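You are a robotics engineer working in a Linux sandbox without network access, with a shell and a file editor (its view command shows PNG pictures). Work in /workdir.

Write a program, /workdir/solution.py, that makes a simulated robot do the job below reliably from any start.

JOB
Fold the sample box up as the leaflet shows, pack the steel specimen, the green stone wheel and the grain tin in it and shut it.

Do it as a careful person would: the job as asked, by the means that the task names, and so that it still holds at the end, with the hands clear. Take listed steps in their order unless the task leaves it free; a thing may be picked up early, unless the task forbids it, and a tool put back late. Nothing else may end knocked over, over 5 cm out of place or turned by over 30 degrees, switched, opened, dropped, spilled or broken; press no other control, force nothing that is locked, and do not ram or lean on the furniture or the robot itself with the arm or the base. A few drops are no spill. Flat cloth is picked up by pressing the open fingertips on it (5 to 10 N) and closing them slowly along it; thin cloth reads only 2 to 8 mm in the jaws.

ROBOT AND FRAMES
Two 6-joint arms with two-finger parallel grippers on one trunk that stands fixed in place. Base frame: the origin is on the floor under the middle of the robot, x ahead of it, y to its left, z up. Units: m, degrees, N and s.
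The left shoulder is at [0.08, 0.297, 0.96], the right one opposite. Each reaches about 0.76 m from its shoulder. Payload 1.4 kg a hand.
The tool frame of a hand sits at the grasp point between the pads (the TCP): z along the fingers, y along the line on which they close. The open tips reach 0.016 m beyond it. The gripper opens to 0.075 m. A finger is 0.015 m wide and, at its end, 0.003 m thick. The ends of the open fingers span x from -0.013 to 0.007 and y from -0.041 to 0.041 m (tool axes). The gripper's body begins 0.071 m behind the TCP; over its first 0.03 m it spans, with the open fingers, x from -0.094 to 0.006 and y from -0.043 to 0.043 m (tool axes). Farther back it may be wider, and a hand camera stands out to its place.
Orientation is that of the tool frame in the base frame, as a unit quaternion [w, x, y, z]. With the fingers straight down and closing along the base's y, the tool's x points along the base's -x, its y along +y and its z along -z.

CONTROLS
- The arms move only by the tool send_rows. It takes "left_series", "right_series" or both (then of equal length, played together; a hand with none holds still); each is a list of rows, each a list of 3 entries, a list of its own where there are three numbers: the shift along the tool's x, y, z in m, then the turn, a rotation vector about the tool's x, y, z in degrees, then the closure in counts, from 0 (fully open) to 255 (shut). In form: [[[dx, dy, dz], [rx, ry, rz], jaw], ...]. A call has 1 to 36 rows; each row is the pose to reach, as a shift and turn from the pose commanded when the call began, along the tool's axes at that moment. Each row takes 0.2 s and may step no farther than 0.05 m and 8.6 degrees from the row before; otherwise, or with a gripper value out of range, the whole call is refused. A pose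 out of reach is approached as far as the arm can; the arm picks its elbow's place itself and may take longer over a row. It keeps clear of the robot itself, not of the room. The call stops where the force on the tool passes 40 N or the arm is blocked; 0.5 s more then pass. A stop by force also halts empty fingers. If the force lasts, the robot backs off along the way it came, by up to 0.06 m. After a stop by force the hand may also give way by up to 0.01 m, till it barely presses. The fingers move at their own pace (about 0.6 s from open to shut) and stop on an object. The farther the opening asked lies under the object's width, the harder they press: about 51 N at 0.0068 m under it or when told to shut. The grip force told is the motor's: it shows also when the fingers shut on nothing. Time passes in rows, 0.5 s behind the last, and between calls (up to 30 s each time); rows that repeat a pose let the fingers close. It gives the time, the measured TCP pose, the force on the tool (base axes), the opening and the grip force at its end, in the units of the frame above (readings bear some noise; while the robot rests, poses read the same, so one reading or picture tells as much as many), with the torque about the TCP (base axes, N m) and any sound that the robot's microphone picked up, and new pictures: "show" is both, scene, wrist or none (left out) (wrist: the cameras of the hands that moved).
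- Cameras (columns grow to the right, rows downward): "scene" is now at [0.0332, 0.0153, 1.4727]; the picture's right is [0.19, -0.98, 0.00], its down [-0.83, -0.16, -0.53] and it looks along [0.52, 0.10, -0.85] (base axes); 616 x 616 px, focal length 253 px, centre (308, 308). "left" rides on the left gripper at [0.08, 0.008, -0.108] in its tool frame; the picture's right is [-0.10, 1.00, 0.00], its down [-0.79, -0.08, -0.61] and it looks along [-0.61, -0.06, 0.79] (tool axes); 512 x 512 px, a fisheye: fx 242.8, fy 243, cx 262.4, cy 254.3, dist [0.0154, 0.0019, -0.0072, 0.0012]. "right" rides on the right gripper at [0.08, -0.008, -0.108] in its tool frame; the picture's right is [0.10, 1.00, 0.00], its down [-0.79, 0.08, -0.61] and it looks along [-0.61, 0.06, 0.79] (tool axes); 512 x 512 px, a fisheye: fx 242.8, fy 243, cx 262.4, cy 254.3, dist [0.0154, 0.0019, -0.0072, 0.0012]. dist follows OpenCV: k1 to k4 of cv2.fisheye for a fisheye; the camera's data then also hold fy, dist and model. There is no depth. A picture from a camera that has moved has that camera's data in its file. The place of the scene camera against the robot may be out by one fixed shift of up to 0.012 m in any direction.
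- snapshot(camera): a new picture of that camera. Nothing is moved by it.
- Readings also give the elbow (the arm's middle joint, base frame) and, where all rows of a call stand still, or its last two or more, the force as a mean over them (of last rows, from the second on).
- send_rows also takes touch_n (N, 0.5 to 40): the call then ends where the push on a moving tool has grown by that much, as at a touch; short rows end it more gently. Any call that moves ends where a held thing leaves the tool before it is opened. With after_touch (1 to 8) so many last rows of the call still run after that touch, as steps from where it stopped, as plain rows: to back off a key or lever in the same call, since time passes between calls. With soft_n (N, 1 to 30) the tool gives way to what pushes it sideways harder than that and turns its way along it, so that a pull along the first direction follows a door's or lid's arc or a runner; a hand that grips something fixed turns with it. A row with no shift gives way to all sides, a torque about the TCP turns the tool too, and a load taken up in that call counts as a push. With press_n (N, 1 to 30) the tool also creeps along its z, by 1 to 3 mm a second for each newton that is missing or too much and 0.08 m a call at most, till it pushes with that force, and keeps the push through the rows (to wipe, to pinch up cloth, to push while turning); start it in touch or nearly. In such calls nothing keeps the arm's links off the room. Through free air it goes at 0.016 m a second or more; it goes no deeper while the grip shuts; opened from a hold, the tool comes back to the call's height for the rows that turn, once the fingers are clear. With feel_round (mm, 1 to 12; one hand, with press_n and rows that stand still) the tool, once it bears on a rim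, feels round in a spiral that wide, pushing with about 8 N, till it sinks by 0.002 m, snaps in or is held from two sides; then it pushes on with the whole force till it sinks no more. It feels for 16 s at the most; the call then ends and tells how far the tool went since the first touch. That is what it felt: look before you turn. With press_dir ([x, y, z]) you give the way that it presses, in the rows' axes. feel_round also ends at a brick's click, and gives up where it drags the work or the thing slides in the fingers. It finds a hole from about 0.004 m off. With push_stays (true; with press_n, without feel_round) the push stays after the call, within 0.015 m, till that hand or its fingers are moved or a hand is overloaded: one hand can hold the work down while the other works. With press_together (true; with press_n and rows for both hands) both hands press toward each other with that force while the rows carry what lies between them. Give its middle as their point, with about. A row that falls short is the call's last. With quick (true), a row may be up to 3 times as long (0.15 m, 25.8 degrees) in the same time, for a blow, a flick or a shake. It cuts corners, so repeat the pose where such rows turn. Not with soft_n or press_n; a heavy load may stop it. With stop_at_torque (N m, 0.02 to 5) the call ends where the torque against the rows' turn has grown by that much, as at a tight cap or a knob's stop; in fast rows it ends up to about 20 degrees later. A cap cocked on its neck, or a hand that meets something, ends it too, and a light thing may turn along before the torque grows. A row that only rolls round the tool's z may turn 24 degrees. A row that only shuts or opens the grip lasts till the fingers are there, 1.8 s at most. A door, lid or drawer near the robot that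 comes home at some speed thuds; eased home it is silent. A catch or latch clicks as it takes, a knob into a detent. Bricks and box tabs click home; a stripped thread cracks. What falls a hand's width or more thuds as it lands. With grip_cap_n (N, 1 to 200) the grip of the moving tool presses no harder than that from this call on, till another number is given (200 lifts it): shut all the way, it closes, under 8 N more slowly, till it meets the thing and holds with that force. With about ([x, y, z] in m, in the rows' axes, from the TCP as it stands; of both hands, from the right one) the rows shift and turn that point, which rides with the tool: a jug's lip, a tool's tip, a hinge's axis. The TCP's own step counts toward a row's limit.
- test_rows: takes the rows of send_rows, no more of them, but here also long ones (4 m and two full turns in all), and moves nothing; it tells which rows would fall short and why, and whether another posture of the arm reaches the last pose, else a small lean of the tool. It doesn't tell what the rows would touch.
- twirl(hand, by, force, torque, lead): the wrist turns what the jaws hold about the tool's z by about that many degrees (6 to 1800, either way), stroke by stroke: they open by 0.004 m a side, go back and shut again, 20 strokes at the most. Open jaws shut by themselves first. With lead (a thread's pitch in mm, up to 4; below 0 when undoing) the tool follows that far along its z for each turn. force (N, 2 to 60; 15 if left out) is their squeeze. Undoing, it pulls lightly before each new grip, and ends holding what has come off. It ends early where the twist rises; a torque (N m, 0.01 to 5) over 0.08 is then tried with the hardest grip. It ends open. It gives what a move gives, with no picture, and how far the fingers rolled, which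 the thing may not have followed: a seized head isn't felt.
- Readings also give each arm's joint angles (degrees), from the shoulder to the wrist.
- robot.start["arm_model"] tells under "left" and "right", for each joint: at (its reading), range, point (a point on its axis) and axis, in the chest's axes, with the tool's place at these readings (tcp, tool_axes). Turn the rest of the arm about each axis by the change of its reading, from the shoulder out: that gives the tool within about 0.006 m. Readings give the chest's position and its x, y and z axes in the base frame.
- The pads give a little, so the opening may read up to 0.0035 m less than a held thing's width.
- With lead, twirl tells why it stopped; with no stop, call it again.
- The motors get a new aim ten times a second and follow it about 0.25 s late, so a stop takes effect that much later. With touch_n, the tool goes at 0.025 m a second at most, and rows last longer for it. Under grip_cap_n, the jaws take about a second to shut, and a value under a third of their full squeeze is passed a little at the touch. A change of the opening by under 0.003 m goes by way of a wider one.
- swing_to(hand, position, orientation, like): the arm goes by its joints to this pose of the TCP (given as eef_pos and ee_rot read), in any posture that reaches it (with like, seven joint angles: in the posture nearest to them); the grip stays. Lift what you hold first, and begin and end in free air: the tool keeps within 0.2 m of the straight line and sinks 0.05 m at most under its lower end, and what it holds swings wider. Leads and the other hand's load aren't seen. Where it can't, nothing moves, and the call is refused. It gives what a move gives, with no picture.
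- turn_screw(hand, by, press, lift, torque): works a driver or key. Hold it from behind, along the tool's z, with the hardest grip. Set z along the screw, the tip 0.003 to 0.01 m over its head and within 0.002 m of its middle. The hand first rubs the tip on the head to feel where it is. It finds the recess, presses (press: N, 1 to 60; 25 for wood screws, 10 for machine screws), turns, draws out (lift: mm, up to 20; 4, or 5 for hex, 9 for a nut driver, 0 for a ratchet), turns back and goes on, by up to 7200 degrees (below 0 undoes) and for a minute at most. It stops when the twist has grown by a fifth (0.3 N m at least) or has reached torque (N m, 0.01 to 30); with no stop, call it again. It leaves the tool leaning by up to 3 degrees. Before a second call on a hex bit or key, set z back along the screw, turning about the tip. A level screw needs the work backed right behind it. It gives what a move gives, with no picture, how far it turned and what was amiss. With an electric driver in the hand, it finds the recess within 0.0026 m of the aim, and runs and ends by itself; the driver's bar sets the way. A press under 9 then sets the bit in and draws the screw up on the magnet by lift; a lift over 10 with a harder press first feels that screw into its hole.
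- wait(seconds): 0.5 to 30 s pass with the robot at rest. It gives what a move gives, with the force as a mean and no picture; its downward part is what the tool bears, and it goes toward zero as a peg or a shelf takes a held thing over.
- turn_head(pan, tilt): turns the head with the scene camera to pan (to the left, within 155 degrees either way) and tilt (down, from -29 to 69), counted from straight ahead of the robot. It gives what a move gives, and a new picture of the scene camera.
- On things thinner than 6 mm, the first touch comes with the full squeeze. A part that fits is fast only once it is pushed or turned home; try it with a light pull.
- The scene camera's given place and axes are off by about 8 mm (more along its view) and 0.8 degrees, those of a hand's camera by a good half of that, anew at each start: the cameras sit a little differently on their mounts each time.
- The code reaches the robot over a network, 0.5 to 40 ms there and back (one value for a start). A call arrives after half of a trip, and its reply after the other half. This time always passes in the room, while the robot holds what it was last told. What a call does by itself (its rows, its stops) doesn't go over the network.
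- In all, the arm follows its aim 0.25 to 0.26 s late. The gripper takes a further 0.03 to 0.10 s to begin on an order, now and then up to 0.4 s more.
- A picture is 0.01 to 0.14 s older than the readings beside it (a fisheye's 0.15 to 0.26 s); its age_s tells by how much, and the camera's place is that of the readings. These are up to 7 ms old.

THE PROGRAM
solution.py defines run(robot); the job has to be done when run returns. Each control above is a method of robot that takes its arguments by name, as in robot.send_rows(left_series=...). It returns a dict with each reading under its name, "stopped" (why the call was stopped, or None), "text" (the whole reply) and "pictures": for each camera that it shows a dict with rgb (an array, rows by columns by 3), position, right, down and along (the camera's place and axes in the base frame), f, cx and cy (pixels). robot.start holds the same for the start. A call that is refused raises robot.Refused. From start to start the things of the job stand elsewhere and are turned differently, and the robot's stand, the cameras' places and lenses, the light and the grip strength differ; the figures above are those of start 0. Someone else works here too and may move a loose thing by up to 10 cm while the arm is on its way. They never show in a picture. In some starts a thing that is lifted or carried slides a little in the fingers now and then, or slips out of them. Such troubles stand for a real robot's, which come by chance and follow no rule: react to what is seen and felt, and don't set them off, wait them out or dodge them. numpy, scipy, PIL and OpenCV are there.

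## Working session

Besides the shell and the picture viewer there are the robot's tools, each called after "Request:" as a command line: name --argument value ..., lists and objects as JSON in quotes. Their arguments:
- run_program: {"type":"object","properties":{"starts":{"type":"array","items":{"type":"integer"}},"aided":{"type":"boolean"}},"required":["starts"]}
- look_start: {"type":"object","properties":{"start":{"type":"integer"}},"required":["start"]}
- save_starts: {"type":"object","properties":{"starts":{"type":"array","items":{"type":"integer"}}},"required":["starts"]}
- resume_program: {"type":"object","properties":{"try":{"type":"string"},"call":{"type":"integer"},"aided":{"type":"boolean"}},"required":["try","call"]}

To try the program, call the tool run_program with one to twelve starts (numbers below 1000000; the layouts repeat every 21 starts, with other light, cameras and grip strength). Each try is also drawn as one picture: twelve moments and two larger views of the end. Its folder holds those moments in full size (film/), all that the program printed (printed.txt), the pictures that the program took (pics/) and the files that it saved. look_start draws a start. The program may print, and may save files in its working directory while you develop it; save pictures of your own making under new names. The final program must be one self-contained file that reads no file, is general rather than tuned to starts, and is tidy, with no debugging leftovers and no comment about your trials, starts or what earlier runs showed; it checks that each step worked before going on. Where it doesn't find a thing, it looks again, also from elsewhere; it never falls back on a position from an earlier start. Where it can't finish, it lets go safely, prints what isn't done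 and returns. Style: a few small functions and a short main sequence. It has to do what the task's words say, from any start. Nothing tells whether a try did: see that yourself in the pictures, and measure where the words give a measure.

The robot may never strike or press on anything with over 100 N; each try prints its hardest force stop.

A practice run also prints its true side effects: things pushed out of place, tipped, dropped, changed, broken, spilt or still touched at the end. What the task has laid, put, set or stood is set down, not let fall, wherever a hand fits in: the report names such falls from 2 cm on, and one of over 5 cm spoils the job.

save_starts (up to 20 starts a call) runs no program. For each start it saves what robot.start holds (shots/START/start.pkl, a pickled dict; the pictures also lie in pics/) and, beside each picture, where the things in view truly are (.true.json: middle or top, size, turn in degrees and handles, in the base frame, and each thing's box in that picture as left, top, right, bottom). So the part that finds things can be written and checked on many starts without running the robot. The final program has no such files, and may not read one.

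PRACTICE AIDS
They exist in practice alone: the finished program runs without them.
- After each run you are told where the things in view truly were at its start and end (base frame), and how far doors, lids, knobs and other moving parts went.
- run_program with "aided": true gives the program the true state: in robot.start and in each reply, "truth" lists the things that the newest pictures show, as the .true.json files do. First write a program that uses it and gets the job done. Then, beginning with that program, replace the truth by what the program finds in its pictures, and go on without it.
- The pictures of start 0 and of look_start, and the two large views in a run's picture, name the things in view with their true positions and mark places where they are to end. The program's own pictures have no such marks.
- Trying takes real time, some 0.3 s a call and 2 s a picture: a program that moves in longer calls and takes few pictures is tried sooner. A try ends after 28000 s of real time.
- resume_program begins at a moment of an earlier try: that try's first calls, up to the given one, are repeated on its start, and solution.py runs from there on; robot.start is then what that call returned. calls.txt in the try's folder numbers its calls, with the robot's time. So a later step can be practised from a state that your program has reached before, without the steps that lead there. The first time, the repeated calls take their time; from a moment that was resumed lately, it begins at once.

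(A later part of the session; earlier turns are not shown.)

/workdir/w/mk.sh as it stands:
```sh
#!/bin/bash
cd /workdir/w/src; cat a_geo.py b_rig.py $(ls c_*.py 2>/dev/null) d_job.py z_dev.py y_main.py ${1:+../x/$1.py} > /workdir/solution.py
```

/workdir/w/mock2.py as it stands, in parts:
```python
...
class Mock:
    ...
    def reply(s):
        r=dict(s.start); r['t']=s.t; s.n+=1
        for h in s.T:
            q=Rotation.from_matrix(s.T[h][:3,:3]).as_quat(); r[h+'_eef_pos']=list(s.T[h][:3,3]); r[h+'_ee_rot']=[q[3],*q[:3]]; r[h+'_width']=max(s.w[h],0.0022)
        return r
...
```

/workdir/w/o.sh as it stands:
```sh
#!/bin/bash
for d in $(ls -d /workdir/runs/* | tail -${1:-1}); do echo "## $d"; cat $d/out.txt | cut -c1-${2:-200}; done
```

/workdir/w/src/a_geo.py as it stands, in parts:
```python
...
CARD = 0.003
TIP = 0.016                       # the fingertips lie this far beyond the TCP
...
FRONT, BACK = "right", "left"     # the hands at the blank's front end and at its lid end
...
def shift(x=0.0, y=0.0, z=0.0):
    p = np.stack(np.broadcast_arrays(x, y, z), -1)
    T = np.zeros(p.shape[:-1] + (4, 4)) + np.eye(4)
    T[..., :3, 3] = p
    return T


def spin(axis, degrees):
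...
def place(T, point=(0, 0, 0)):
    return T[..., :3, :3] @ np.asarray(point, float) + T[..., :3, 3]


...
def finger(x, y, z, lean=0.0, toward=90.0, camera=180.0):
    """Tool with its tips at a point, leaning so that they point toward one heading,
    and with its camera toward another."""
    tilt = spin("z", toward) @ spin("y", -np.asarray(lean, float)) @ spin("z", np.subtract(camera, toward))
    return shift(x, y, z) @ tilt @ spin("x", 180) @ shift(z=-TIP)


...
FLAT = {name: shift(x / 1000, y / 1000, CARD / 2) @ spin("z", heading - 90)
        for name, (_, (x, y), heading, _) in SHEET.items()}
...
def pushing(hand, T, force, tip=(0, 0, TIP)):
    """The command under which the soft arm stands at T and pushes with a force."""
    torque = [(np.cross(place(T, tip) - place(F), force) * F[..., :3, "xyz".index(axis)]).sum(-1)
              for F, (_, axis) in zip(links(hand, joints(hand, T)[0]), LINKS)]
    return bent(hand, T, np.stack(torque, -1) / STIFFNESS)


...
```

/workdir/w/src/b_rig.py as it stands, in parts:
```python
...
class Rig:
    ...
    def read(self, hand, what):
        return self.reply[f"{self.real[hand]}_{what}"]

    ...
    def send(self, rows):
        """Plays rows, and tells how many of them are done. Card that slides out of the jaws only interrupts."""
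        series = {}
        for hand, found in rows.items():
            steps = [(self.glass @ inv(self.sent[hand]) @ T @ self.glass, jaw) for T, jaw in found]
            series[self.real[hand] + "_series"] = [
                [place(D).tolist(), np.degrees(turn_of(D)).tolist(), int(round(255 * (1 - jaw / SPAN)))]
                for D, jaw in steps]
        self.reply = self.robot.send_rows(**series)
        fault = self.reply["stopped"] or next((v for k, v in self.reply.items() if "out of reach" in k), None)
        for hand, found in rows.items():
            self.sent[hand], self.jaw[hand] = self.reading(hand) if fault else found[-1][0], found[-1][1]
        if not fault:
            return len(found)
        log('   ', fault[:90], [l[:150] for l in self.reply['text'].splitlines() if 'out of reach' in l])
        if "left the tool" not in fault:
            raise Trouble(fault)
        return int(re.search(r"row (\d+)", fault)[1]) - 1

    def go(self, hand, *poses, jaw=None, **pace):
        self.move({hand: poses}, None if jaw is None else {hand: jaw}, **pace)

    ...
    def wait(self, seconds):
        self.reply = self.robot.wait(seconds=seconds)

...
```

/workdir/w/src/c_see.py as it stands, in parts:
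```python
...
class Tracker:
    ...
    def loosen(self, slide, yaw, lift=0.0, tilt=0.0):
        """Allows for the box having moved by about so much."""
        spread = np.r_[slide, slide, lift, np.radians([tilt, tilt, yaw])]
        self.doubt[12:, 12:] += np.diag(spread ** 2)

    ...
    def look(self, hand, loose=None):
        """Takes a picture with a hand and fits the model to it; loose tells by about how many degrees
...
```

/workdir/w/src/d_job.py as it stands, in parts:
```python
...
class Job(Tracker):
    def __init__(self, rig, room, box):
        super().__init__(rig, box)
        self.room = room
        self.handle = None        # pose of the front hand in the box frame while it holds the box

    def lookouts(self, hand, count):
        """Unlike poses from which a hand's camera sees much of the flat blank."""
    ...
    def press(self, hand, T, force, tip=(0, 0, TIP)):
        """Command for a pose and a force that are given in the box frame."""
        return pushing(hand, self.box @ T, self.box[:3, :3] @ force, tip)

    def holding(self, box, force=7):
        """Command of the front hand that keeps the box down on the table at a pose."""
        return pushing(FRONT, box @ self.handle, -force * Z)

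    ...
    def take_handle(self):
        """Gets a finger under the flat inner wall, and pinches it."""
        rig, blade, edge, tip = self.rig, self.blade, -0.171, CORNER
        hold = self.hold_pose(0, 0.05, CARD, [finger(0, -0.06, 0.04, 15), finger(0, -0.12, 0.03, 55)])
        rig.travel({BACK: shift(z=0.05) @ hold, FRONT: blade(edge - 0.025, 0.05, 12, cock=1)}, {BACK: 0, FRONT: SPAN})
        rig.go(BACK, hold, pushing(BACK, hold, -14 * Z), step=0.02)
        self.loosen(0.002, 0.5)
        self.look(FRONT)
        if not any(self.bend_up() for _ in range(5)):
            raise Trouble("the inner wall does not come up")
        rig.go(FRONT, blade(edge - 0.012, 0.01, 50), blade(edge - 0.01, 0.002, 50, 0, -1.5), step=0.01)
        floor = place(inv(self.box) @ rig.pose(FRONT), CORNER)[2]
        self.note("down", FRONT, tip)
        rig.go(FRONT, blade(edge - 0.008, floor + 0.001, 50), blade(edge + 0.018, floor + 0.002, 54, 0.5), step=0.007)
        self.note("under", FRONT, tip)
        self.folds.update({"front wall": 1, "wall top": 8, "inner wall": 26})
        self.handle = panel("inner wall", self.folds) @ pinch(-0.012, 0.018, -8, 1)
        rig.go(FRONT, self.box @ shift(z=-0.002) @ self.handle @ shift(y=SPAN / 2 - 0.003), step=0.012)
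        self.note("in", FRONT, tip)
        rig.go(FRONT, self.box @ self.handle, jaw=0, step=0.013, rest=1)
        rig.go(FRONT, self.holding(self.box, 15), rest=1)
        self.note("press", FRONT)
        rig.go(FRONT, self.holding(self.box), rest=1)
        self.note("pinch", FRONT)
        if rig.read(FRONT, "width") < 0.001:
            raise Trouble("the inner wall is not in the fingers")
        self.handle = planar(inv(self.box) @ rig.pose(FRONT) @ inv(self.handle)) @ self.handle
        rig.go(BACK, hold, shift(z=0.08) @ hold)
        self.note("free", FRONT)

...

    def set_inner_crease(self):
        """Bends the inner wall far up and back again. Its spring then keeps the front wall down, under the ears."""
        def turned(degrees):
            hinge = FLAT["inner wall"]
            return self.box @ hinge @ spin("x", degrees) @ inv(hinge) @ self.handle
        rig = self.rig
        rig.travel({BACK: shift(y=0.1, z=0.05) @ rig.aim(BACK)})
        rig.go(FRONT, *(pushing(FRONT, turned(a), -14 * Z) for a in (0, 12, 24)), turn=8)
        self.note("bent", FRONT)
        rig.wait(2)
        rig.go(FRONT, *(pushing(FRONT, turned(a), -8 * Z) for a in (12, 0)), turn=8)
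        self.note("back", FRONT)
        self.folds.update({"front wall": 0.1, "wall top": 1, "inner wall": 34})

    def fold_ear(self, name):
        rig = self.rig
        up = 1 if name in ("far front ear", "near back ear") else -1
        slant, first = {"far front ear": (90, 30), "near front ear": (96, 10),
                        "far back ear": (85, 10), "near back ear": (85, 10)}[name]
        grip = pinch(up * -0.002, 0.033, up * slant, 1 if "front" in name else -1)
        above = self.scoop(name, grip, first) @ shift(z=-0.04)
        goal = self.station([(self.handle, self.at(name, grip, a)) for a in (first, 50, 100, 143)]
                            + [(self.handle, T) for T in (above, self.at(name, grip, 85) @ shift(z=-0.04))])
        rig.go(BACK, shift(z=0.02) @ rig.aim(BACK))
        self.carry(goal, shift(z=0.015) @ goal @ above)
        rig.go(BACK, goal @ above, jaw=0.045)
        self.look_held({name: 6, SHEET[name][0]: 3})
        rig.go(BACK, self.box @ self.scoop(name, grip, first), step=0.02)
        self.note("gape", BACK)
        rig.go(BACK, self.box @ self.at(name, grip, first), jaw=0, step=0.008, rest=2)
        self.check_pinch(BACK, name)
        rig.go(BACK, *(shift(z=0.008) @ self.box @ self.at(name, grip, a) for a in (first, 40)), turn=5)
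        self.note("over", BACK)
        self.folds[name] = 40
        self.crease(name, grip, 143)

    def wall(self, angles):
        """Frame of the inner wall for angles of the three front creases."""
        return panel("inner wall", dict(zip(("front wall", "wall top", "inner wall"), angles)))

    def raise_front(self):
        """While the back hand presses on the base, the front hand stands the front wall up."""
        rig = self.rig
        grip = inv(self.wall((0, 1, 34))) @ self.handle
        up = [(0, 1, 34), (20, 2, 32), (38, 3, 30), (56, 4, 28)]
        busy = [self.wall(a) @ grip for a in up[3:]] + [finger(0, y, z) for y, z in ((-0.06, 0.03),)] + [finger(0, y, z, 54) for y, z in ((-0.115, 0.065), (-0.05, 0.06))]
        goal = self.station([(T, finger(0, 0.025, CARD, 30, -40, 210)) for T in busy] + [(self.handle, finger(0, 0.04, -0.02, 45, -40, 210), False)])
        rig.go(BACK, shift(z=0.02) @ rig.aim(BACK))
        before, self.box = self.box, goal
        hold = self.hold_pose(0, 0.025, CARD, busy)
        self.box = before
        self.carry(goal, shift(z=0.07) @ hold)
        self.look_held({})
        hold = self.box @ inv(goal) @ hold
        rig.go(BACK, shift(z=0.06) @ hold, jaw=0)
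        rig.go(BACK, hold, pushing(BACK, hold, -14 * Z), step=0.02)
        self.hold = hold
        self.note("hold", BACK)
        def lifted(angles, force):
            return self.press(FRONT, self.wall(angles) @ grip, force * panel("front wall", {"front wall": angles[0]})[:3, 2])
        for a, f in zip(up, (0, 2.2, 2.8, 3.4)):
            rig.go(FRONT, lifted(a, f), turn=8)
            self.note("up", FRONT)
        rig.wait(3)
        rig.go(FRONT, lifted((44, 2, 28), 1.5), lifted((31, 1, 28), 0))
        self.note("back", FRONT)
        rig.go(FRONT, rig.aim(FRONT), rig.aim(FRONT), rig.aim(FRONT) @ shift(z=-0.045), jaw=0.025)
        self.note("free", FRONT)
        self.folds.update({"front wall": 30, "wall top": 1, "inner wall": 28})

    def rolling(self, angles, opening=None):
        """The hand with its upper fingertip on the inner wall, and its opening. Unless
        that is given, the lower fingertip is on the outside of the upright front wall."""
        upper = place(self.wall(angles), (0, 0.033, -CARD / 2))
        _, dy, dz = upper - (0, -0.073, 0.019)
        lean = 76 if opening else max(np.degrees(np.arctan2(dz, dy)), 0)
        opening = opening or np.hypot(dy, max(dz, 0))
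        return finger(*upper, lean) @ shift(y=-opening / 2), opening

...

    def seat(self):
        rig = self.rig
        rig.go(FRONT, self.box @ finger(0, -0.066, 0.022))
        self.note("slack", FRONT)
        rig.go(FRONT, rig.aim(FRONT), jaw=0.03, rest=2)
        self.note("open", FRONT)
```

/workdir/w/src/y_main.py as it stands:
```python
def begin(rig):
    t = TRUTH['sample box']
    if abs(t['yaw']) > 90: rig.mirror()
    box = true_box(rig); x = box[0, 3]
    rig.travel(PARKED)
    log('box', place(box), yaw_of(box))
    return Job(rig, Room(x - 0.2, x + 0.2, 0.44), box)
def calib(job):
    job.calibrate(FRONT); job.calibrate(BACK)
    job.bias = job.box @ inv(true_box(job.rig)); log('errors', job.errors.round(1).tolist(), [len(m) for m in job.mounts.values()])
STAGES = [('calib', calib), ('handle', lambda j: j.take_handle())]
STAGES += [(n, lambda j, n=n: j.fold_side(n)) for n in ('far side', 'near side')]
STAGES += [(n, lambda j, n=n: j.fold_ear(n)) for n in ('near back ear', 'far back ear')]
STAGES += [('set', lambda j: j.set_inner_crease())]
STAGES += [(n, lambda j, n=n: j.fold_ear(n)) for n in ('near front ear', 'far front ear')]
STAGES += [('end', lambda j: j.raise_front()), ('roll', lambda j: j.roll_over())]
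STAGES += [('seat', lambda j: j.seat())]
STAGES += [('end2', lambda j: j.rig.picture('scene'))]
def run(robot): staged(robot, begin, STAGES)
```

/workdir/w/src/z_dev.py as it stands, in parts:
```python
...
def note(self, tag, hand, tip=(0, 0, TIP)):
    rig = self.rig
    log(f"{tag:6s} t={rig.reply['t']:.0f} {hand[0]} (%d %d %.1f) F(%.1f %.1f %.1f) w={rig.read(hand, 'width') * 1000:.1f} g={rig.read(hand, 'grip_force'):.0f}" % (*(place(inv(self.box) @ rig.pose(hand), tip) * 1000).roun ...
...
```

```bash
cd /workdir/runs; ls | tr '\n' ' '; echo; sed -n '/handle/,/far side/p' 037_start18/out.txt | cut -c1-130; grep -E "^(bent|back)" 039_start18/out.txt | cut -c1-150;  grep -E "^(up|back|free) " 042_start18/out.txt | cut -c1-130
```

```text
002_start12 003_start12 004_start12 005_start12 006_start12 007_start12 008_start12 009_start12 010_start12 011_start12 012_start12 013_start12 014_start12 015_start12 016_start12 017_start12 018_start12 019_start12 020_start12 021_start12 022_start3 023_start3 024_start2 025_start18 026_start18 027_start10 027_start18 028_start18 029_start18 030_start18 031_start18 032_start18 033_start18 034_start18 035_start18 036_start18 037_start18 038_start18 039_start18 040_start18 041_start18 042_start18 043_start18 044_start18 045_start18 046_start18 047_start18 048_start18 049_start18 050_start18 
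==== handle (call 26)
hold 12 270 180 slack 41.0
look029 r 114/0 d(0 1 0|0 0 0)  box(0 -1) y0 z0 t0 
push   t=56 r (-7 -168 -0.8) F(-1.8 -6.2 1.9) w=75.0 box(0 -1) y0 z0 t0 
top    t=57 r (-7 -168 5.7) F(0.7 -3.8 -0.9) w=75.0 box(0 -1) y0 z0 t0 F=2 
off    t=59 r (-4 -184 8.3) F(-0.3 0.0 -0.2) w=75.0 box(0 0) y0 z0 t0 F=1 T=1 
push   t=62 r (-6 -167 -0.7) F(-0.8 -6.2 3.6) w=75.0 box(0 0) y0 z0 t0 
top    t=64 r (-5 -153 49.0) F(1.1 -4.5 -0.1) w=75.0 box(0 0) y0 z0 t0 F=21 T=11 I=10 
off    t=66 r (-4 -184 21.7) F(0.8 0.4 0.0) w=75.0 box(0 0) y0 z0 t0 F=6 T=1 I=1 
look039 r 256/10 d(-2 -1 0|0 0 0) F:5/6 T:1/1 I:0/1 box(2 1) y0 z0 t0 
down   t=69 r (-4 -184 0.4) F(0.3 -0.0 0.3) w=75.0 box(2 1) y0 z0 t0 
under  t=71 r (-3 -156 3.1) F(-0.9 -0.9 0.6) w=75.0 box(2 1) y0 z0 t0 F=7 
in     t=72 r (1 -147 4.5) F(1.2 -0.8 -0.9) w=75.0 box(2 1) y0 z0 t0 F=10 
press  t=74 r (10 -139 5.0) F(1.6 3.9 7.9) w=2.1 box(3 -1) y0 z0 t0 F=-0 T=10 I=24 
pinch  t=75 r (10 -139 7.6) F(1.1 2.0 3.2) w=2.1 box(3 -1) y0 z0 t0 
free   t=76 r (10 -139 7.4) F(-0.7 1.8 3.2) w=2.1 box(3 -1) y0 z1 t0 
==== far side (call 47)
bent   t=180 r (5 -120 11.0) F(0.2 -2.8 10.8) w=1.9 box(0 -2) y0 z1 t0 T=5 I=110 
back   t=185 r (2 -143 7.0) F(-0.3 -0.3 6.0) w=1.9 box(-6 -4) y1 z1 t0 T=-2 I=39 
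up     t=242 r (7 -138 13.2) F(-2.1 2.2 0.5) w=2.0 box(2 1) y-1 z0 t0 F=3 I=36 
up     t=243 r (6 -130 31.9) F(2.3 -0.1 -3.1) w=2.0 box(1 0) y-1 z0 t0 F=19 T=-1 I=39 
up     t=244 r (5 -116 51.6) F(-0.2 -0.6 -3.8) w=2.0 box(0 -1) y-2 z1 t0 F=40 I=34 
up     t=246 r (6 -99 61.5) F(-0.8 -4.5 -3.2) w=2.0 box(0 -1) y-2 z0 t0 F=58 I=32 
back   t=250 r (5 -121 45.1) F(3.2 0.9 -0.3) w=2.0 box(0 -1) y-2 z0 t0 F=33 I=43 
free   t=251 r (-1 -130 88.4) F(0.3 0.9 -0.8) w=25.1 box(0 -1) y-2 z0 t0 F=30 I=47 
```

```bash
cd /workdir/w; python - <<'E'
p='src/d_job.py'; s=open(p).read()
i=s.index("    def rolling(self"); j=s.index("    def seat(self):")
s=s[:i]+'''    def rolling(self, angles, reach, opening=None):
        """The hand with its upper fingertip so far out on the inner wall, and its opening. Unless
        that is given, the lower fingertip is on the outside of the upright front wall."""
        upper = place(self.wall(angles), (0, reach, -CARD / 2))
        _, dy, dz = upper - (0, -0.073, 0.019)
        lean = 76 if opening else np.clip(np.degrees(np.arctan2(dz, dy)), 0, 76)
        opening = opening or np.hypot(dy, max(dz, 0))
        return finger(*upper, lean) @ shift(y=-opening / 2), opening

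    def roll_over(self):
        rig = self.rig
        rig.go(FRONT, self.box @ shift(z=0.02) @ self.rolling((32, 1, 25), 0.03, 0.025)[0] @ shift(z=-0.05), rest=1)
        self.loosen(0.002, 1)
        self.look(FRONT, {"front wall": 5, "wall top": 2, "inner wall": 6})
        F, I = self.folds["front wall"], self.folds["inner wall"]
        rig.go(FRONT, self.box @ self.rolling((F, 1, I), 0.016, 0.02)[0] @ shift(z=-0.03), jaw=0.02)
        for angles, reach, opening, (push, lift) in (
                ((F, 1, I), 0.016, 0.02, (0, 0)), ((52, 4, I + 2), 0.016, 0.03, (2.3, 0.3)), ((72, 5, I + 3), 0.016, 0.04, (3, -0.7)),
                ((90, 6, I + 3), 0.016, None, (5, -2)), ((90, 22, I + 14), 0.016, None, (6, -8)), ((90, 45, I + 14), 0.017, None, (3, -9)),
                ((90, 70, I + 10), 0.019, None, (1.5, -8)), ((90, 92, I + 10), 0.023, None, (1, -7)), ((90, 92, I + 15), 0.032, None, (2, -5)), ((90, 90, 60), 0.033, None, (3, -4)),
                ((90, 90, 80), 0.033, None, (2.5, -3))):
            T, opening = self.rolling(angles, reach, opening)
            rig.go(FRONT, self.press(FRONT, T, (0, push, lift), (0, opening / 2, TIP)), jaw=opening, step=0.012, turn=5, rest=1)
            self.note("roll", FRONT, (0, opening / 2, TIP))
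        rig.go(FRONT, self.press(FRONT, finger(0, -0.068, 0.017), (0, 1, -3)), jaw=0, step=0.004, rest=3)
        self.note("shut", FRONT)
        rig.wait(2)
        self.note("wait", FRONT)

'''+s[j:]
open(p,'w').write(s)
E
./mk.sh
```

```text
(no output)
```

Request:
resume_program --try "048_start18" --call 143 --aided true

```text
start 18: the program ran to its end; ended at 276 s after 22 calls; force stops 0; side effects: sample box is still touched; sample box inner is still touched; picture: runs/051_start18/film.png
truly, at the start (base frame, m): sample box middle [0.359, 0.009, 0.741], turned 5.0 degrees; steel specimen middle [0.538, -0.221, 0.75], turned 108.0 degrees; sample box inside top [0.359, 0.011, 0.743], turned 5.0 degrees; green stone wheel middle [0.395, -0.275, 0.749], turned 56.0 degrees; grain tin middle [0.439, 0.456, 0.749], turned 141.0 degrees; sample box inner wall middle [0.372, -0.14, 0.741], turned to 0.0 degrees (shut 90.0, open 0.0); sample box lid middle [0.344, 0.195, 0.741], turned to 0.0 degrees (shut 90.0, open 0.0); sample box wall top middle [0.37, -0.113, 0.741], turned to -0.0 degrees (shut 90.0, open 0.0); sample box back wall middle [0.352, 0.105, 0.741], turned to -0.0 degrees (shut 90.0, open 0.0); sample box front wall middle [0.367, -0.086, 0.741], turned to -0.0 degrees (shut 90.0, open 0.0); sample box right lid wing middle [0.439, 0.206, 0.741], turned to 0.0 degrees (shut 90.0, open 0.0); sample box right back ear middle [0.457, 0.113, 0.741], turned to 0.0 degrees (shut 90.0, open 0.0); sample box left lid wing middle [0.249, 0.19, 0.741], turned to 0.0 degrees (shut 90.0, open 0.0); sample box lid flap middle [0.337, 0.281, 0.741], turned to 0.0 degrees (shut 90.0, open 0.0); sample box left front ear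 middle [0.262, -0.096, 0.741], turned to -0.0 degrees (shut 90.0, open 0.0); sample box left back ear middle [0.246, 0.096, 0.741], turned to 0.0 degrees (shut 90.0, open 0.0)
truly, at the end (base frame, m): sample box middle [0.365, 0.112, 0.741], turned -5.0 degrees; steel specimen middle [0.538, -0.221, 0.75], turned 108.0 degrees; sample box inside top [0.365, 0.113, 0.743], turned -5.0 degrees; green stone wheel middle [0.395, -0.275, 0.749], turned 56.0 degrees; grain tin middle [0.439, 0.456, 0.749], turned 141.0 degrees; sample box wall top middle [0.358, 0.044, 0.792], turned to 39.4 degrees (shut 90.0, open 0.0); sample box inner wall middle [0.361, 0.07, 0.791], turned to 56.6 degrees (shut 90.0, open 0.0); sample box front wall middle [0.358, 0.041, 0.766], turned to 91.7 degrees (shut 90.0, open 0.0); sample box left back ear middle [0.314, 0.188, 0.769], turned to 82.8 degrees (shut 90.0, open 0.0); sample box back wall middle [0.374, 0.207, 0.742], turned to 0.2 degrees (shut 90.0, open 0.0); sample box right front ear middle [0.415, 0.044, 0.769], turned to 102.0 degrees (shut 90.0, open 0.0); sample box left front ear middle [0.303, 0.055, 0.769], turned to 101.7 degrees (shut 90.0, open 0.0); sample box left side middle [0.28, 0.12, 0.765], turned to 82.5 degrees (shut 90.0, open 0.0); sample box right back ear middle [0.429, 0.177, 0.769], turned to 83.1 degrees (shut 90.0, open 0.0); sample box right side middle [0.449, 0.104, 0.765], turned to 82.5 degrees (shut 90.0, open 0.0); sample box lid middle [0.382, 0.297, 0.742], turned to -0.2 degrees (shut 90.0, open 0.0)
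truly, parts that move: sample box inner wall turns from 90 (shut) to 0 (open) degrees: 0 at the start, 0 to 72.1 on the way, 56.6 at the end; sample box lid turns from 90 (shut) to 0 (open) degrees: 0 at the start, -0.2 to 0 on the way, -0.2 at the end; sample box wall top turns from 90 (shut) to 0 (open) degrees: -0 at the start, -0 to 39.4 on the way, 39.4 at the end; sample box back wall turns from 90 (shut) to 0 (open) degrees: -0 at the start, -0 to 0.2 on the way, 0.2 at the end; sample box front wall turns from 90 (shut) to 0 (open) degrees: -0 at the start, -0 to 92.4 on the way, 91.7 at the end; sample box right lid wing turns from 90 (shut) to 0 (open) degrees: 0 at the start, 0 to 0 on the way, 0 at the end; sample box right back ear turns from 90 (shut) to 0 (open) degrees: 0 at the start, 0 to 83.2 on the way, 83.1 at the end; sample box left lid wing turns from 90 (shut) to 0 (open) degrees: 0 at the start, 0 to 0 on the way, 0 at the end
```

```bash
cd /workdir/w; ./o.sh
```

```text
## /workdir/runs/051_start18
==== roll (call 144)
look146 r 130/10 d(-2 -1 0|-0 -0 -1) F:32/32 T:1/1 I:29/25 box(1 0) y0 z0 t0 S=84 s=82 Ef=82 ef=82 Eb=83 eb=83 F=32 T=1 I=25 
roll   t=255 r (-1 -128 43.9) F(0.3 -1.2 0.7) w=20.1 g=0 box(1 0) y0 z0 t0 
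roll   t=256 r (0 -108 59.8) F(-0.7 -1.2 -1.0) w=30.1 g=0 box(1 0) y0 z0 t0 F=53 
roll   t=257 r (0 -86 69.8) F(-0.1 -2.9 0.9) w=40.2 g=0 box(1 0) y0 z0 t0 Ef=86 ef=85 F=69 T=5 I=32 
roll   t=258 r (1 -59 74.0) F(-0.5 -3.4 3.1) w=52.3 g=0 box(1 0) y0 z0 t0 Ef=90 ef=90 F=90 
roll   t=260 r (0 -53 63.0) F(-0.7 -3.6 9.2) w=49.1 g=3 box(1 0) y0 z0 t0 Ef=95 ef=94 T=14 I=49 
roll   t=261 r (1 -50 54.1) F(0.4 -2.2 8.7) w=44.4 g=3 box(1 1) y0 z0 t0 Ef=106 ef=104 T=35 I=55 
roll   t=262 r (1 -50 52.6) F(-0.1 -4.7 10.6) w=39.0 g=3 box(1 1) y0 z0 t0 T=37 
roll   t=264 r (2 -46 51.6) F(-0.0 -5.0 12.0) w=31.2 g=2 box(1 1) y0 z0 t0 
roll   t=265 r (4 -38 50.9) F(-0.5 -5.4 11.6) w=32.2 g=0 box(1 1) y0 z0 t0 T=39 
roll   t=266 r (5 -40 49.0) F(-0.6 -7.0 12.3) w=28.0 g=10 box(1 1) y0 z0 t0 T=29 I=70 
roll   t=268 r (5 -49 50.4) F(0.0 -4.9 11.7) w=17.4 g=9 box(2 1) y1 z0 t0 
shut   t=270 r (5 -59 52.7) F(1.7 -1.0 15.1) w=0.0 g=38 box(2 1) y1 z0 t0 T=38 I=53 
wait   t=272 r (5 -59 52.7) F(0.2 -1.9 15.0) w=0.0 g=39 box(2 2) y1 z0 t0 
==== seat (call 161)
slack  t=274 r (5 -60 54.1) F(0.6 -2.6 10.0) w=0.0 g=39 box(2 2) y1 z0 t0 Ef=100 ef=100 T=34 
open   t=275 r (5 -68 52.1) F(1.2 -3.2 9.5) w=29.5 g=0 box(2 2) y1 z0 t0 T=39 I=56 
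==== end2 (call 164)
```

```bash
cd /workdir/w; python - <<'E'
p='src/d_job.py'; s=open(p).read()
i=s.index("    def rolling(self"); j=s.index("    def seat(self):")
s=s[:i]+'''    def rolling(self, angles, reach, lean, opening):
        """The hand with its upper fingertip so far out on the inner wall."""
        return finger(*place(self.wall(angles), (0, reach, -CARD / 2)), lean) @ shift(y=-opening / 2)

    def roll_over(self):
        rig = self.rig
        rig.go(FRONT, self.box @ shift(z=0.02) @ self.rolling((32, 1, 25), 0.03, 76, 0.025) @ shift(z=-0.05), rest=1)
        self.loosen(0.002, 1)
        self.look(FRONT, {"front wall": 5, "wall top": 2, "inner wall": 6})
        F, I = self.folds["front wall"], self.folds["inner wall"]
        rig.go(FRONT, self.box @ self.rolling((F, 1, I), 0.013, 76, 0.02) @ shift(z=-0.03), jaw=0.02)
        for angles, reach, lean, opening, push, down in (
                ((F, 1, I), 13, 76, 20, 0, 0), ((52, 4, I + 2), 13, 76, 30, 2.3, -0.3), ((72, 5, I + 3), 13, 68, 40, 3, 0.7),
                ((90, 6, I + 3), 13, 52, 40, 4, 2), ((90, 22, I + 14), 13, 50, 40, 6, 9), ((90, 38, I + 18), 13, 48, 40, 3, 12),
                ((88, 45, I + 18), 13, 46, 40, -1.5, 10), ((89, 65, I + 16), 13, 44, 38, -0.5, 12), ((90, 90, I + 12), 14, 42, 34, 0, 12),
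                ((90, 90, I + 15), 23, 32, 34, 1, 7), ((90, 90, I + 20), 32, 15, 36, 2, 5), ((90, 90, 62), 33, 4, 26, 3, 4),
                ((90, 90, 80), 33, 0, 16, 2.5, 3)):
            opening /= 1000
            T = self.rolling(angles, reach / 1000, lean, opening)
            rig.go(FRONT, self.press(FRONT, T, (0, push, -down), (0, opening / 2, TIP)), jaw=opening, step=0.012, turn=5, rest=1)
            self.note("roll", FRONT, (0, opening / 2, TIP))
        rig.go(FRONT, self.press(FRONT, finger(0, -0.068, 0.017), (0, 1, -3)), jaw=0, step=0.004, rest=3)
        self.note("shut", FRONT)
        rig.wait(2)
        self.note("wait", FRONT)

'''+s[j:]
open(p,'w').write(s)
E
./mk.sh
```

```text
(no output)
```

Request:
resume_program --try "048_start18" --call 143 --aided true

```text
start 18: the program ran to its end; ended at 279 s after 24 calls; force stops 0; side effects: sample box is still touched; sample box inner is still touched; picture: runs/052_start18/film.png
truly, at the start (base frame, m): sample box middle [0.359, 0.009, 0.741], turned 5.0 degrees; steel specimen middle [0.538, -0.221, 0.75], turned 108.0 degrees; sample box inside top [0.359, 0.011, 0.743], turned 5.0 degrees; green stone wheel middle [0.395, -0.275, 0.749], turned 56.0 degrees; grain tin middle [0.439, 0.456, 0.749], turned 141.0 degrees; sample box inner wall middle [0.372, -0.14, 0.741], turned to 0.0 degrees (shut 90.0, open 0.0); sample box lid middle [0.344, 0.195, 0.741], turned to 0.0 degrees (shut 90.0, open 0.0); sample box wall top middle [0.37, -0.113, 0.741], turned to -0.0 degrees (shut 90.0, open 0.0); sample box back wall middle [0.352, 0.105, 0.741], turned to -0.0 degrees (shut 90.0, open 0.0); sample box front wall middle [0.367, -0.086, 0.741], turned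 to -0.0 degrees (shut 90.0, open 0.0); sample box right lid wing middle [0.439, 0.206, 0.741], turned to 0.0 degrees (shut 90.0, open 0.0); sample box right back ear middle [0.457, 0.113, 0.741], turned to 0.0 degrees (shut 90.0, open 0.0); sample box left lid wing middle [0.249, 0.19, 0.741], turned to 0.0 degrees (shut 90.0, open 0.0); sample box lid flap middle [0.337, 0.281, 0.741], turned to 0.0 degrees (shut 90.0, open 0.0); sample box left front ear middle [0.262, -0.096, 0.741], turned to -0.0 degrees (shut 90.0, open 0.0); sample box left back ear middle [0.246, 0.096, 0.741], turned to 0.0 degrees (shut 90.0, open 0.0)
truly, at the end (base frame, m): sample box middle [0.364, 0.111, 0.741], turned -6.0 degrees; steel specimen middle [0.538, -0.221, 0.75], turned 108.0 degrees; sample box inside top [0.364, 0.112, 0.743], turned -6.0 degrees; green stone wheel middle [0.395, -0.275, 0.749], turned 56.0 degrees; grain tin middle [0.439, 0.456, 0.749], turned 141.0 degrees; sample box inner wall middle [0.359, 0.056, 0.777], turned to 101.1 degrees (shut 90.0, open 0.0); sample box wall top middle [0.357, 0.039, 0.792], turned to 40.6 degrees (shut 90.0, open 0.0); sample box front wall middle [0.357, 0.038, 0.766], turned to 86.6 degrees (shut 90.0, open 0.0); sample box left front ear middle [0.304, 0.048, 0.767], turned to 89.3 degrees (shut 90.0, open 0.0); sample box right front ear middle [0.41, 0.037, 0.767], turned to 89.3 degrees (shut 90.0, open 0.0); sample box left back ear middle [0.316, 0.187, 0.766], turned to 82.8 degrees (shut 90.0, open 0.0); sample box back wall middle [0.374, 0.206, 0.741], turned to 0.1 degrees (shut 90.0, open 0.0); sample box left side middle [0.282, 0.119, 0.766], turned to 87.7 degrees (shut 90.0, open 0.0); sample box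 right back ear middle [0.427, 0.176, 0.766], turned to 83.2 degrees (shut 90.0, open 0.0); sample box right side middle [0.446, 0.102, 0.766], turned to 87.7 degrees (shut 90.0, open 0.0); sample box lid middle [0.383, 0.296, 0.742], turned to -0.1 degrees (shut 90.0, open 0.0)
truly, parts that move: sample box inner wall turns from 90 (shut) to 0 (open) degrees: 0 at the start, 0 to 124.2 on the way, 101.1 at the end; sample box lid turns from 90 (shut) to 0 (open) degrees: 0 at the start, -0.1 to 0 on the way, -0.1 at the end; sample box wall top turns from 90 (shut) to 0 (open) degrees: -0 at the start, -0 to 56.3 on the way, 40.6 at the end; sample box back wall turns from 90 (shut) to 0 (open) degrees: -0 at the start, -0 to 0.1 on the way, 0.1 at the end; sample box front wall turns from 90 (shut) to 0 (open) degrees: -0 at the start, -0 to 92.1 on the way, 86.6 at the end; sample box right lid wing turns from 90 (shut) to 0 (open) degrees: 0 at the start, 0 to 0 on the way, 0 at the end; sample box right back ear turns from 90 (shut) to 0 (open) degrees: 0 at the start, 0 to 83.2 on the way, 83.2 at the end; sample box left lid wing turns from 90 (shut) to 0 (open) degrees: 0 at the start, 0 to 0 on the way, 0 at the end
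```

```bash
cd /workdir/w; ./o.sh
```

```text
## /workdir/runs/052_start18
==== roll (call 144)
look146 r 130/10 d(-2 -1 0|-0 -0 -1) F:32/32 T:1/1 I:29/25 box(1 0) y0 z0 t0 S=84 s=82 Ef=82 ef=82 Eb=83 eb=83 F=32 T=1 I=25 
roll   t=255 r (0 -126 41.6) F(0.4 -1.4 0.7) w=20.1 g=0 box(1 0) y0 z0 t0 
roll   t=256 r (-1 -108 56.7) F(-0.7 -1.3 -0.8) w=30.1 g=0 box(1 0) y0 z0 t0 F=53 
roll   t=257 r (0 -86 67.1) F(-0.7 -3.1 0.9) w=40.1 g=0 box(1 0) y0 z0 t0 Ef=86 ef=86 F=71 T=4 I=29 
roll   t=259 r (1 -62 67.9) F(-0.0 -3.6 2.7) w=40.1 g=0 box(1 0) y0 z0 t0 Ef=91 ef=91 F=91 T=6 I=32 
roll   t=260 r (0 -57 62.0) F(-0.4 -2.6 7.6) w=40.6 g=2 box(1 0) y0 z0 t0 Ef=103 ef=101 T=12 I=44 
roll   t=262 r (0 -55 57.7) F(0.0 -1.0 10.6) w=40.7 g=4 box(1 0) y0 z0 t0 T=16 I=55 
roll   t=262 r (0 -57 56.4) F(-0.0 0.3 11.2) w=40.8 g=4 box(1 0) y0 z0 t0 Ef=92 ef=92 I=60 
roll   t=263 r (0 -57 49.1) F(-0.4 -0.0 10.1) w=38.5 g=4 box(1 0) y0 z0 t0 I=91 
roll   t=264 r (0 -56 48.1) F(-0.2 -2.1 12.3) w=34.2 g=4 box(1 0) y0 z0 t0 I=94 
roll   t=266 r (1 -43 43.5) F(-0.2 -0.8 7.1) w=34.3 g=2 box(1 0) y0 z0 t0 T=15 I=100 
roll   t=267 r (3 -36 36.5) F(0.3 -1.2 5.5) w=35.9 g=3 box(1 0) y0 z0 t0 I=107 
roll   t=269 r (3 -43 33.1) F(0.4 -3.6 6.8) w=27.2 g=16 box(1 1) y0 z0 t0 T=21 I=114 
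roll   t=270 r (3 -50 30.8) F(-0.4 -5.2 6.5) w=22.2 g=39 box(1 1) y0 z0 t0 s=85 T=27 I=117 
shut   t=272 r (3 -64 30.0) F(-0.6 -1.5 4.3) w=9.5 g=42 box(1 1) y0 z0 t0 S=87 T=50 I=124 
wait   t=275 r (3 -65 29.0) F(1.7 -0.3 7.6) w=8.3 g=37 box(1 1) y0 z0 t0 s=88 T=56 
==== seat (call 163)
slack  t=276 r (3 -65 30.1) F(1.4 2.1 3.1) w=8.3 g=36 box(1 1) y0 z0 t0 
open   t=278 r (3 -59 29.3) F(-0.3 0.3 1.7) w=30.4 g=0 box(1 1) y0 z0 t0 F=87 T=41 I=101 
==== end2 (call 166)
```

```bash
cd /workdir/w; python - <<'E'
p='src/d_job.py'; s=open(p).read()
i=s.index("    def set_inner_crease(self):"); j=s.index("    def fold_ear(self")
s=s[:i]+'''    def flatten_front(self):
        """Holds the inner wall lower and harder, so that the wall's top lies flat under the ears."""
        hinge = FLAT["inner wall"]
        self.handle, self.weight = hinge @ spin("x", -10) @ inv(hinge) @ self.handle, 14
        self.folds.update({"front wall": 0.1, "wall top": 2, "inner wall": 23})
        self.rig.go(FRONT, self.holding(self.box), rest=1)
        self.note("flat", FRONT)

'''+s[j:]
s=s.replace("def holding(self, box, force=7):","def holding(self, box):").replace("box @ self.handle, -force * Z)","box @ self.handle, -self.weight * Z)")
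s=s.replace("rig.go(FRONT, self.holding(self.box, 15), rest=1)","rig.go(FRONT, pushing(FRONT, self.box @ self.handle, -15 * Z), rest=1)")
s=s.replace("while it holds the box\n","while it holds the box\n        self.weight = 7           # newtons with which it then presses down\n")
s=s.replace("self.wall((0, 1, 34))","self.wall((0, 2, 23))").replace("up = [(0, 1, 34), (20, 2, 32), (38, 3, 30), (56, 4, 28)]","up = [(0, 2, 21), (20, 3, 17), (38, 4, 15), (56, 4, 15)]")
s=s.replace("lifted((44, 2, 28), 1.5), lifted((31, 1, 28), 0))","lifted((44, 2, 14), 1.5), lifted((31, 1, 14), 0))").replace('''"wall top": 1, "inner wall": 28}''','''"wall top": 1, "inner wall": 14}''')
s=s.replace("self.rolling((32, 1, 25), 0.03, 76, 0.025)","self.rolling((32, 1, 14), 0.035, 76, 0.025)").replace("(F, 1, I), 0.013, 76, 0.02) @ shift(z=-0.03)","(F, 1, I), 0.018, 76, 0.02) @ shift(z=-0.04)")
i=s.index("                ((F, 1, I), 13, 76"); j=s.index("            opening /= 1000")
s=s[:i]+'''                ((F, 1, I), 18, 76, 20, 0, 0), ((52, 4, I + 3), 18, 76, 30, 2.1, -0.7), ((72, 5, I + 4), 18, 76, 40, 3, 0.2),
                ((90, 6, I + 5), 18, 74, 46, 4, 1.5), ((90, 22, I + 14), 18, 68, 46, 7, 6), ((90, 45, I + 13), 18, 58, 43, 3.5, 7),
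                ((88, 65, I + 11), 18, 50, 38, 0, 7), ((90, 92, I + 10), 20, 40, 34, 0, 7),
                ((90, 90, 35), 32, 20, 38, 1, 5), ((90, 90, 60), 33, 6, 26, 2.5, 4), ((90, 90, 80), 33, 0, 16, 2.5, 3)):
'''+s[j:]
open(p,'w').write(s)
p='src/y_main.py'; s=open(p).read()
s=s.replace("j.set_inner_crease()","j.flatten_front()")
open(p,'w').write(s)
p='src/b_rig.py'; s=open(p).read()
s=s.replace('''        if "left the tool" not in fault:''','''        open('stop.txt','a').write(self.reply['text']+'\\n')
        if "left the tool" not in fault:''')
open(p,'w').write(s)
E
./mk.sh
```

```text
(no output)
```

Request:
resume_program --try "039_start18" --call 98 --aided true

```text
start 18: the program ran to its end; ended at 269 s after 63 calls; force stops 0; side effects: sample box is still touched; sample box inner is still touched; picture: runs/053_start18/film.png
truly, at the start (base frame, m): sample box middle [0.359, 0.009, 0.741], turned 5.0 degrees; steel specimen middle [0.538, -0.221, 0.75], turned 108.0 degrees; sample box inside top [0.359, 0.011, 0.743], turned 5.0 degrees; green stone wheel middle [0.395, -0.275, 0.749], turned 56.0 degrees; grain tin middle [0.439, 0.456, 0.749], turned 141.0 degrees; sample box inner wall middle [0.372, -0.14, 0.741], turned to 0.0 degrees (shut 90.0, open 0.0); sample box lid middle [0.344, 0.195, 0.741], turned to 0.0 degrees (shut 90.0, open 0.0); sample box wall top middle [0.37, -0.113, 0.741], turned to -0.0 degrees (shut 90.0, open 0.0); sample box back wall middle [0.352, 0.105, 0.741], turned to -0.0 degrees (shut 90.0, open 0.0); sample box front wall middle [0.367, -0.086, 0.741], turned to -0.0 degrees (shut 90.0, open 0.0); sample box right lid wing middle [0.439, 0.206, 0.741], turned to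 0.0 degrees (shut 90.0, open 0.0); sample box right back ear middle [0.457, 0.113, 0.741], turned to 0.0 degrees (shut 90.0, open 0.0); sample box left lid wing middle [0.249, 0.19, 0.741], turned to 0.0 degrees (shut 90.0, open 0.0); sample box lid flap middle [0.337, 0.281, 0.741], turned to 0.0 degrees (shut 90.0, open 0.0); sample box left front ear middle [0.262, -0.096, 0.741], turned to -0.0 degrees (shut 90.0, open 0.0); sample box left back ear middle [0.246, 0.096, 0.741], turned to 0.0 degrees (shut 90.0, open 0.0)
truly, at the end (base frame, m): sample box middle [0.364, 0.112, 0.741], turned -6.0 degrees; steel specimen middle [0.538, -0.221, 0.75], turned 108.0 degrees; sample box inside top [0.365, 0.113, 0.743], turned -6.0 degrees; green stone wheel middle [0.394, -0.276, 0.749], turned 56.0 degrees; grain tin middle [0.439, 0.456, 0.749], turned 141.0 degrees; sample box wall top middle [0.357, 0.039, 0.792], turned to 33.3 degrees (shut 90.0, open 0.0); sample box inner wall middle [0.359, 0.057, 0.779], turned to 104.6 degrees (shut 90.0, open 0.0); sample box front wall middle [0.357, 0.039, 0.766], turned to 86.1 degrees (shut 90.0, open 0.0); sample box right front ear middle [0.41, 0.038, 0.767], turned to 89.2 degrees (shut 90.0, open 0.0); sample box left front ear middle [0.304, 0.049, 0.767], turned to 89.2 degrees (shut 90.0, open 0.0); sample box left back ear middle [0.317, 0.189, 0.766], turned to 82.8 degrees (shut 90.0, open 0.0); sample box back wall middle [0.375, 0.207, 0.741], turned to 0.1 degrees (shut 90.0, open 0.0); sample box right back ear middle [0.428, 0.177, 0.766], turned to 83.2 degrees (shut 90.0, open 0.0); sample box left side middle [0.282, 0.12, 0.766], turned to 87.7 degrees (shut 90.0, open 0.0); sample box right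 side middle [0.446, 0.103, 0.766], turned to 87.7 degrees (shut 90.0, open 0.0); sample box lid middle [0.384, 0.297, 0.742], turned to -0.1 degrees (shut 90.0, open 0.0)
truly, parts that move: sample box inner wall turns from 90 (shut) to 0 (open) degrees: 0 at the start, 0 to 124.7 on the way, 104.6 at the end; sample box lid turns from 90 (shut) to 0 (open) degrees: 0 at the start, -0.1 to 0 on the way, -0.1 at the end; sample box wall top turns from 90 (shut) to 0 (open) degrees: -0 at the start, -0 to 46.5 on the way, 33.3 at the end; sample box back wall turns from 90 (shut) to 0 (open) degrees: -0 at the start, -0.8 to 0.3 on the way, 0.1 at the end; sample box front wall turns from 90 (shut) to 0 (open) degrees: -0 at the start, -1.6 to 92.7 on the way, 86.1 at the end; sample box right lid wing turns from 90 (shut) to 0 (open) degrees: 0 at the start, 0 to 0.6 on the way, 0.6 at the end; sample box right back ear turns from 90 (shut) to 0 (open) degrees: 0 at the start, 0 to 83.4 on the way, 83.2 at the end; sample box left lid wing turns from 90 (shut) to 0 (open) degrees: 0 at the start, 0 to 0.6 on the way, 0.5 at the end
```

```bash
cd /workdir/w; ./o.sh 1 150; head -30 $(ls -d /workdir/runs/* | tail -1)/stop.txt | cut -c1-200 | grep -v "^ *{" | head -24
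```

```text
## /workdir/runs/053_start18
==== set (call 99)
flat   t=178 r (4 -141 3.5) F(0.8 1.7 10.9) w=2.1 g=50 box(-1 -1) y1 z1 t0 S=85 s=84 Ef=-10 ef=-9 Eb=83 eb=83 T=3 I=24 
==== near front ear (call 101)
station [0.38 0.02] -7.0 slack 22.0
look105 l 185/4 d(1 -4 0|-0 0 1) s:83/84 ef:-8/-9 box(-1 2) y0 z1 t0 T=2 
gape   t=184 l (-89 -99 30.9) F(0.4 -0.3 0.1) w=44.8 g=0 box(-1 2) y0 z1 t0 
pinch  t=186 l (-78 -98 31.7) F(-0.5 0.4 -0.2) w=2.4 g=50 box(-2 3) y0 z1 t0 s=81 ef=10 
over   t=188 l (-63 -91 34.5) F(-1.0 2.7 -2.5) w=2.4 g=50 box(-2 3) y0 z2 t0 ef=39 
stop   t=192 l (-66 -39 32.7) F(-1.7 2.1 5.6) w=2.4 g=49 box(-2 3) y0 z2 t1 ef=142 F=1 
held   t=198 l (-66 -39 32.8) F(0.4 0.0 4.1) w=2.4 g=50 box(-2 3) y0 z2 t1 
free   t=201 l (-62 -71 76.7) F(1.3 -0.5 -0.3) w=25.1 g=0 box(-2 3) y0 z1 t0 ef=82 F=0 
look113 l 298/12 d(-1 1 0|-0 -0 -0) ef:83/82 box(0 2) y0 z1 t0 
==== far front ear (call 114)
station [0.32 0.11] -0.0 slack 22.0
look118 l 244/18 d(1 0 0|0 0 0) S:86/85 Ef:-10/-10 box(0 2) y0 z1 t0 
gape   t=208 l (91 -99 32.0) F(-0.8 -0.7 0.4) w=45.1 g=0 box(0 2) y0 z1 t0 
pinch  t=210 l (68 -94 31.4) F(1.8 -1.5 1.1) w=1.8 g=50 box(0 2) y0 z1 t0 Ef=29 F=-1 
over   t=211 l (63 -89 32.4) F(0.1 -0.1 -2.4) w=2.0 g=50 box(0 2) y0 z1 t0 Ef=39 
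stop   t=215 l (65 -44 30.9) F(0.3 -0.4 3.6) w=2.0 g=50 box(0 2) y0 z2 t1 Ef=142 F=1 
held   t=221 l (65 -44 30.8) F(-0.1 0.7 2.6) w=2.0 g=50 box(0 2) y0 z2 t1 
free   t=224 l (52 -68 74.0) F(-1.9 2.0 0.1) w=24.7 g=0 box(0 2) y0 z1 t0 Ef=82 F=0 
look126 l 207/5 d(-2 1 0|0 -0 -1) Ef:86/82 box(1 1) y0 z1 t0 
==== end (call 127)
station [0.365 0.11 ] -7.0 slack 24.0
hold 30 330 210 slack 21.0
look130 l 287/15 d(-3 1 0|0 -0 1)  box(1 3) y0 z1 t0 
hold   t=232 l (-6 27 -0.5) F(1.4 -0.8 10.3) w=0.1 g=39 box(1 3) y0 z0 t0 
up     t=233 r (6 -137 14.1) F(1.3 0.6 -0.0) w=2.2 g=50 box(1 3) y-1 z0 t0 F=6 I=15 
up     t=234 r (7 -131 32.9) F(0.8 3.3 -4.3) w=2.2 g=50 box(0 2) y-1 z1 t0 F=22 T=3 
up     t=235 r (7 -119 47.5) F(-0.6 -0.9 -4.5) w=2.2 g=50 box(0 2) y-1 z1 t0 F=37 T=4 
up     t=236 r (7 -99 62.4) F(-2.3 -3.1 -3.7) w=2.2 g=50 box(-1 1) y-1 z1 t0 F=60 T=2 I=12 
back   t=241 r (6 -125 43.1) F(1.1 2.5 -2.0) w=2.2 g=50 box(-1 1) y-1 z0 t0 F=35 T=1 
free   t=243 r (-1 -155 73.4) F(0.2 0.4 -1.8) w=25.1 g=0 box(-1 1) y-1 z0 t0 F=31 
==== roll (call 140)
look142 r 179/14 d(-2 0 0|-0 -0 -1) F:31/31 T:1/1 I:14/12 box(1 2) y0 z0 t0 
roll   t=248 r (0 -133 41.0) F(-0.3 -1.2 -0.3) w=20.0 g=0 box(1 2) y0 z0 t0 
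roll   t=249 r (0 -113 60.0) F(-0.2 -1.9 -1.2) w=30.1 g=0 box(1 2) y0 z0 t0 F=51 T=2 I=13 
roll   t=251 r (0 -88 72.3) F(0.5 -1.6 1.3) w=40.2 g=1 box(1 2) y0 z0 t0 S=82 Ef=86 ef=85 F=71 T=4 I=16 
roll   t=252 r (0 -63 75.0) F(0.4 -1.5 1.0) w=46.3 g=1 box(1 2) y0 z0 t0 Ef=90 ef=90 F=90 
roll   t=253 r (0 -55 69.5) F(0.3 -2.9 5.7) w=46.7 g=2 box(1 2) y0 z0 t0 Ef=105 ef=103 T=13 I=24 
roll   t=254 r (0 -49 63.1) F(0.9 -2.2 6.0) w=42.9 g=2 box(1 2) y0 z0 t0 Ef=109 ef=106 T=31 I=27 
roll   t=256 r (0 -49 58.2) F(-0.1 -0.3 7.0) w=38.3 g=3 box(1 2) y0 z0 t0 Ef=101 ef=99 T=43 
roll   t=257 r (0 -47 52.2) F(-0.9 -5.3 12.6) w=34.0 g=2 box(1 2) y0 z0 t0 T=46 I=43 
roll   t=258 r (2 -39 50.6) F(-1.4 -7.0 12.9) w=38.1 g=0 box(1 2) y0 z0 t0 I=46 
roll   t=259 r (3 -42 42.7) F(-1.1 -4.2 7.6) w=26.5 g=1 box(1 2) y0 z0 t0 s=84 Ef=94 ef=94 T=43 I=74 
roll   t=261 r (3 -50 39.2) F(-0.6 -4.2 8.1) w=17.1 g=10 box(1 3) y0 z0 t0 S=85 T=41 I=100 
shut   t=263 r (3 -62 38.9) F(0.0 -2.8 10.9) w=10.9 g=34 box(1 3) y0 z0 t0 s=87 Ef=90 ef=90 I=119 
wait   t=265 r (3 -63 38.9) F(0.6 -0.8 10.3) w=9.5 g=46 box(1 3) y0 z0 t0 T=44 I=124 
==== seat (call 157)
slack  t=267 r (3 -63 39.6) F(0.9 0.0 5.4) w=9.0 g=45 box(1 3) y0 z0 t0 
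open   t=268 r (4 -58 32.3) F(-0.9 0.2 1.8) w=30.0 g=1 box(1 3) y0 z0 t0 F=86 T=33 I=105 
==== end2 (call 160)head: cannot open '/workdir/runs/053_start18/stop.txt' for reading: No such file or directory
```

```bash
cd /workdir/runs; sed -n '/far side/,/near back ear/p' 039_start18/out.txt | cut -c1-150
```

```text
==== far side (call 48)
station [ 0.305 -0.01 ] 14.0 slack 22.0
station [ 0.365 -0.04 ] 14.0 slack 22.0
look051 l 101/27 d(8 -2 -6|-1 -1 1) F:10/10 T:5/5 I:17/16 B:4/4 lid:4/4 box(-6 8) y-1 z39 t13 Eb=1 F=10 T=5 I=16 B=4 lid=4 
gape   t=85 l (100 -23 4.9) F(0.5 0.0 0.2) w=69.3 box(-6 8) y-1 z39 t13 eb=1 
pinch  t=87 l (95 -23 25.2) F(0.3 -0.1 1.1) w=2.3 box(-11 3) y0 z31 t13 S=54 Ef=-3 F=16 T=4 I=14 B=5 lid=5 
down   t=88 l (84 -21 37.6) F(0.2 2.1 2.3) w=2.1 box(-12 -2) y1 z1 t1 S=72 Ef=-2 F=1 T=9 I=27 B=-1 lid=-0 
stop   t=92 l (54 -26 27.4) F(-5.6 4.6 7.4) w=3.9 box(0 -10) y-2 z0 t0 S=142 Ef=-8 ef=1 Eb=-6 
held   t=97 l (52 -26 23.8) F(-3.9 2.8 4.5) w=2.9 box(0 -10) y-2 z0 t0 S=148 Ef=-26 Eb=-26 
free   t=101 l (87 -2 70.9) F(0.1 0.1 -0.2) w=25.2 box(-1 -9) y-1 z1 t0 S=85 Ef=-9 Eb=-10 
look059 l 224/3 d(11 -4 0|-0 -0 -0) S:85/85 Ef:-8/-9 Eb:-9/-10 box(-4 0) y0 z1 t0 
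==== near side (call 60)
station [ 0.41 -0.04] 14.0 slack 22.0
station [ 0.335 -0.07 ] 14.0 slack 21.0
look063 l 147/11 d(-5 2 4|-1 -1 0) F:10/9 T:5/5 I:17/18 B:4/4 lid:4/4 box(-4 9) y-1 z40 t13 F=9 T=5 I=18 B=4 lid=4 
gape   t=108 l (-100 -20 1.2) F(0.3 0.7 1.1) w=70.0 box(-5 10) y-1 z39 t13 
pinch  t=110 l (-99 -20 23.2) F(0.0 0.3 -0.3) w=2.2 box(-3 7) y-1 z36 t13 s=54 Ef=-11 ef=-3 F=11 lid=5 
down   t=112 l (-84 -24 35.2) F(0.7 -0.7 0.6) w=2.2 box(5 -2) y-1 z1 t0 s=73 ef=-1 F=-1 T=9 I=27 B=0 lid=-0 
stop   t=114 l (-51 -25 23.1) F(-2.8 3.6 2.7) w=3.9 box(0 -3) y0 z1 t0 s=142 ef=-7 eb=-7 B=-1 
held   t=120 l (-50 -25 20.1) F(-1.0 0.1 1.0) w=2.2 box(0 -3) y0 z0 t0 s=147 ef=-24 eb=-25 
free   t=124 l (-85 -4 75.6) F(0.8 -2.2 0.0) w=25.2 box(0 -3) y0 z1 t0 s=85 ef=-9 eb=-10 F=0 
look071 l 169/7 d(-2 3 0|-0 -0 0) s:84/85 ef:-9/-9 eb:-11/-10 box(-2 -1) y0 z1 t0 
==== near back ear (call 72)
```

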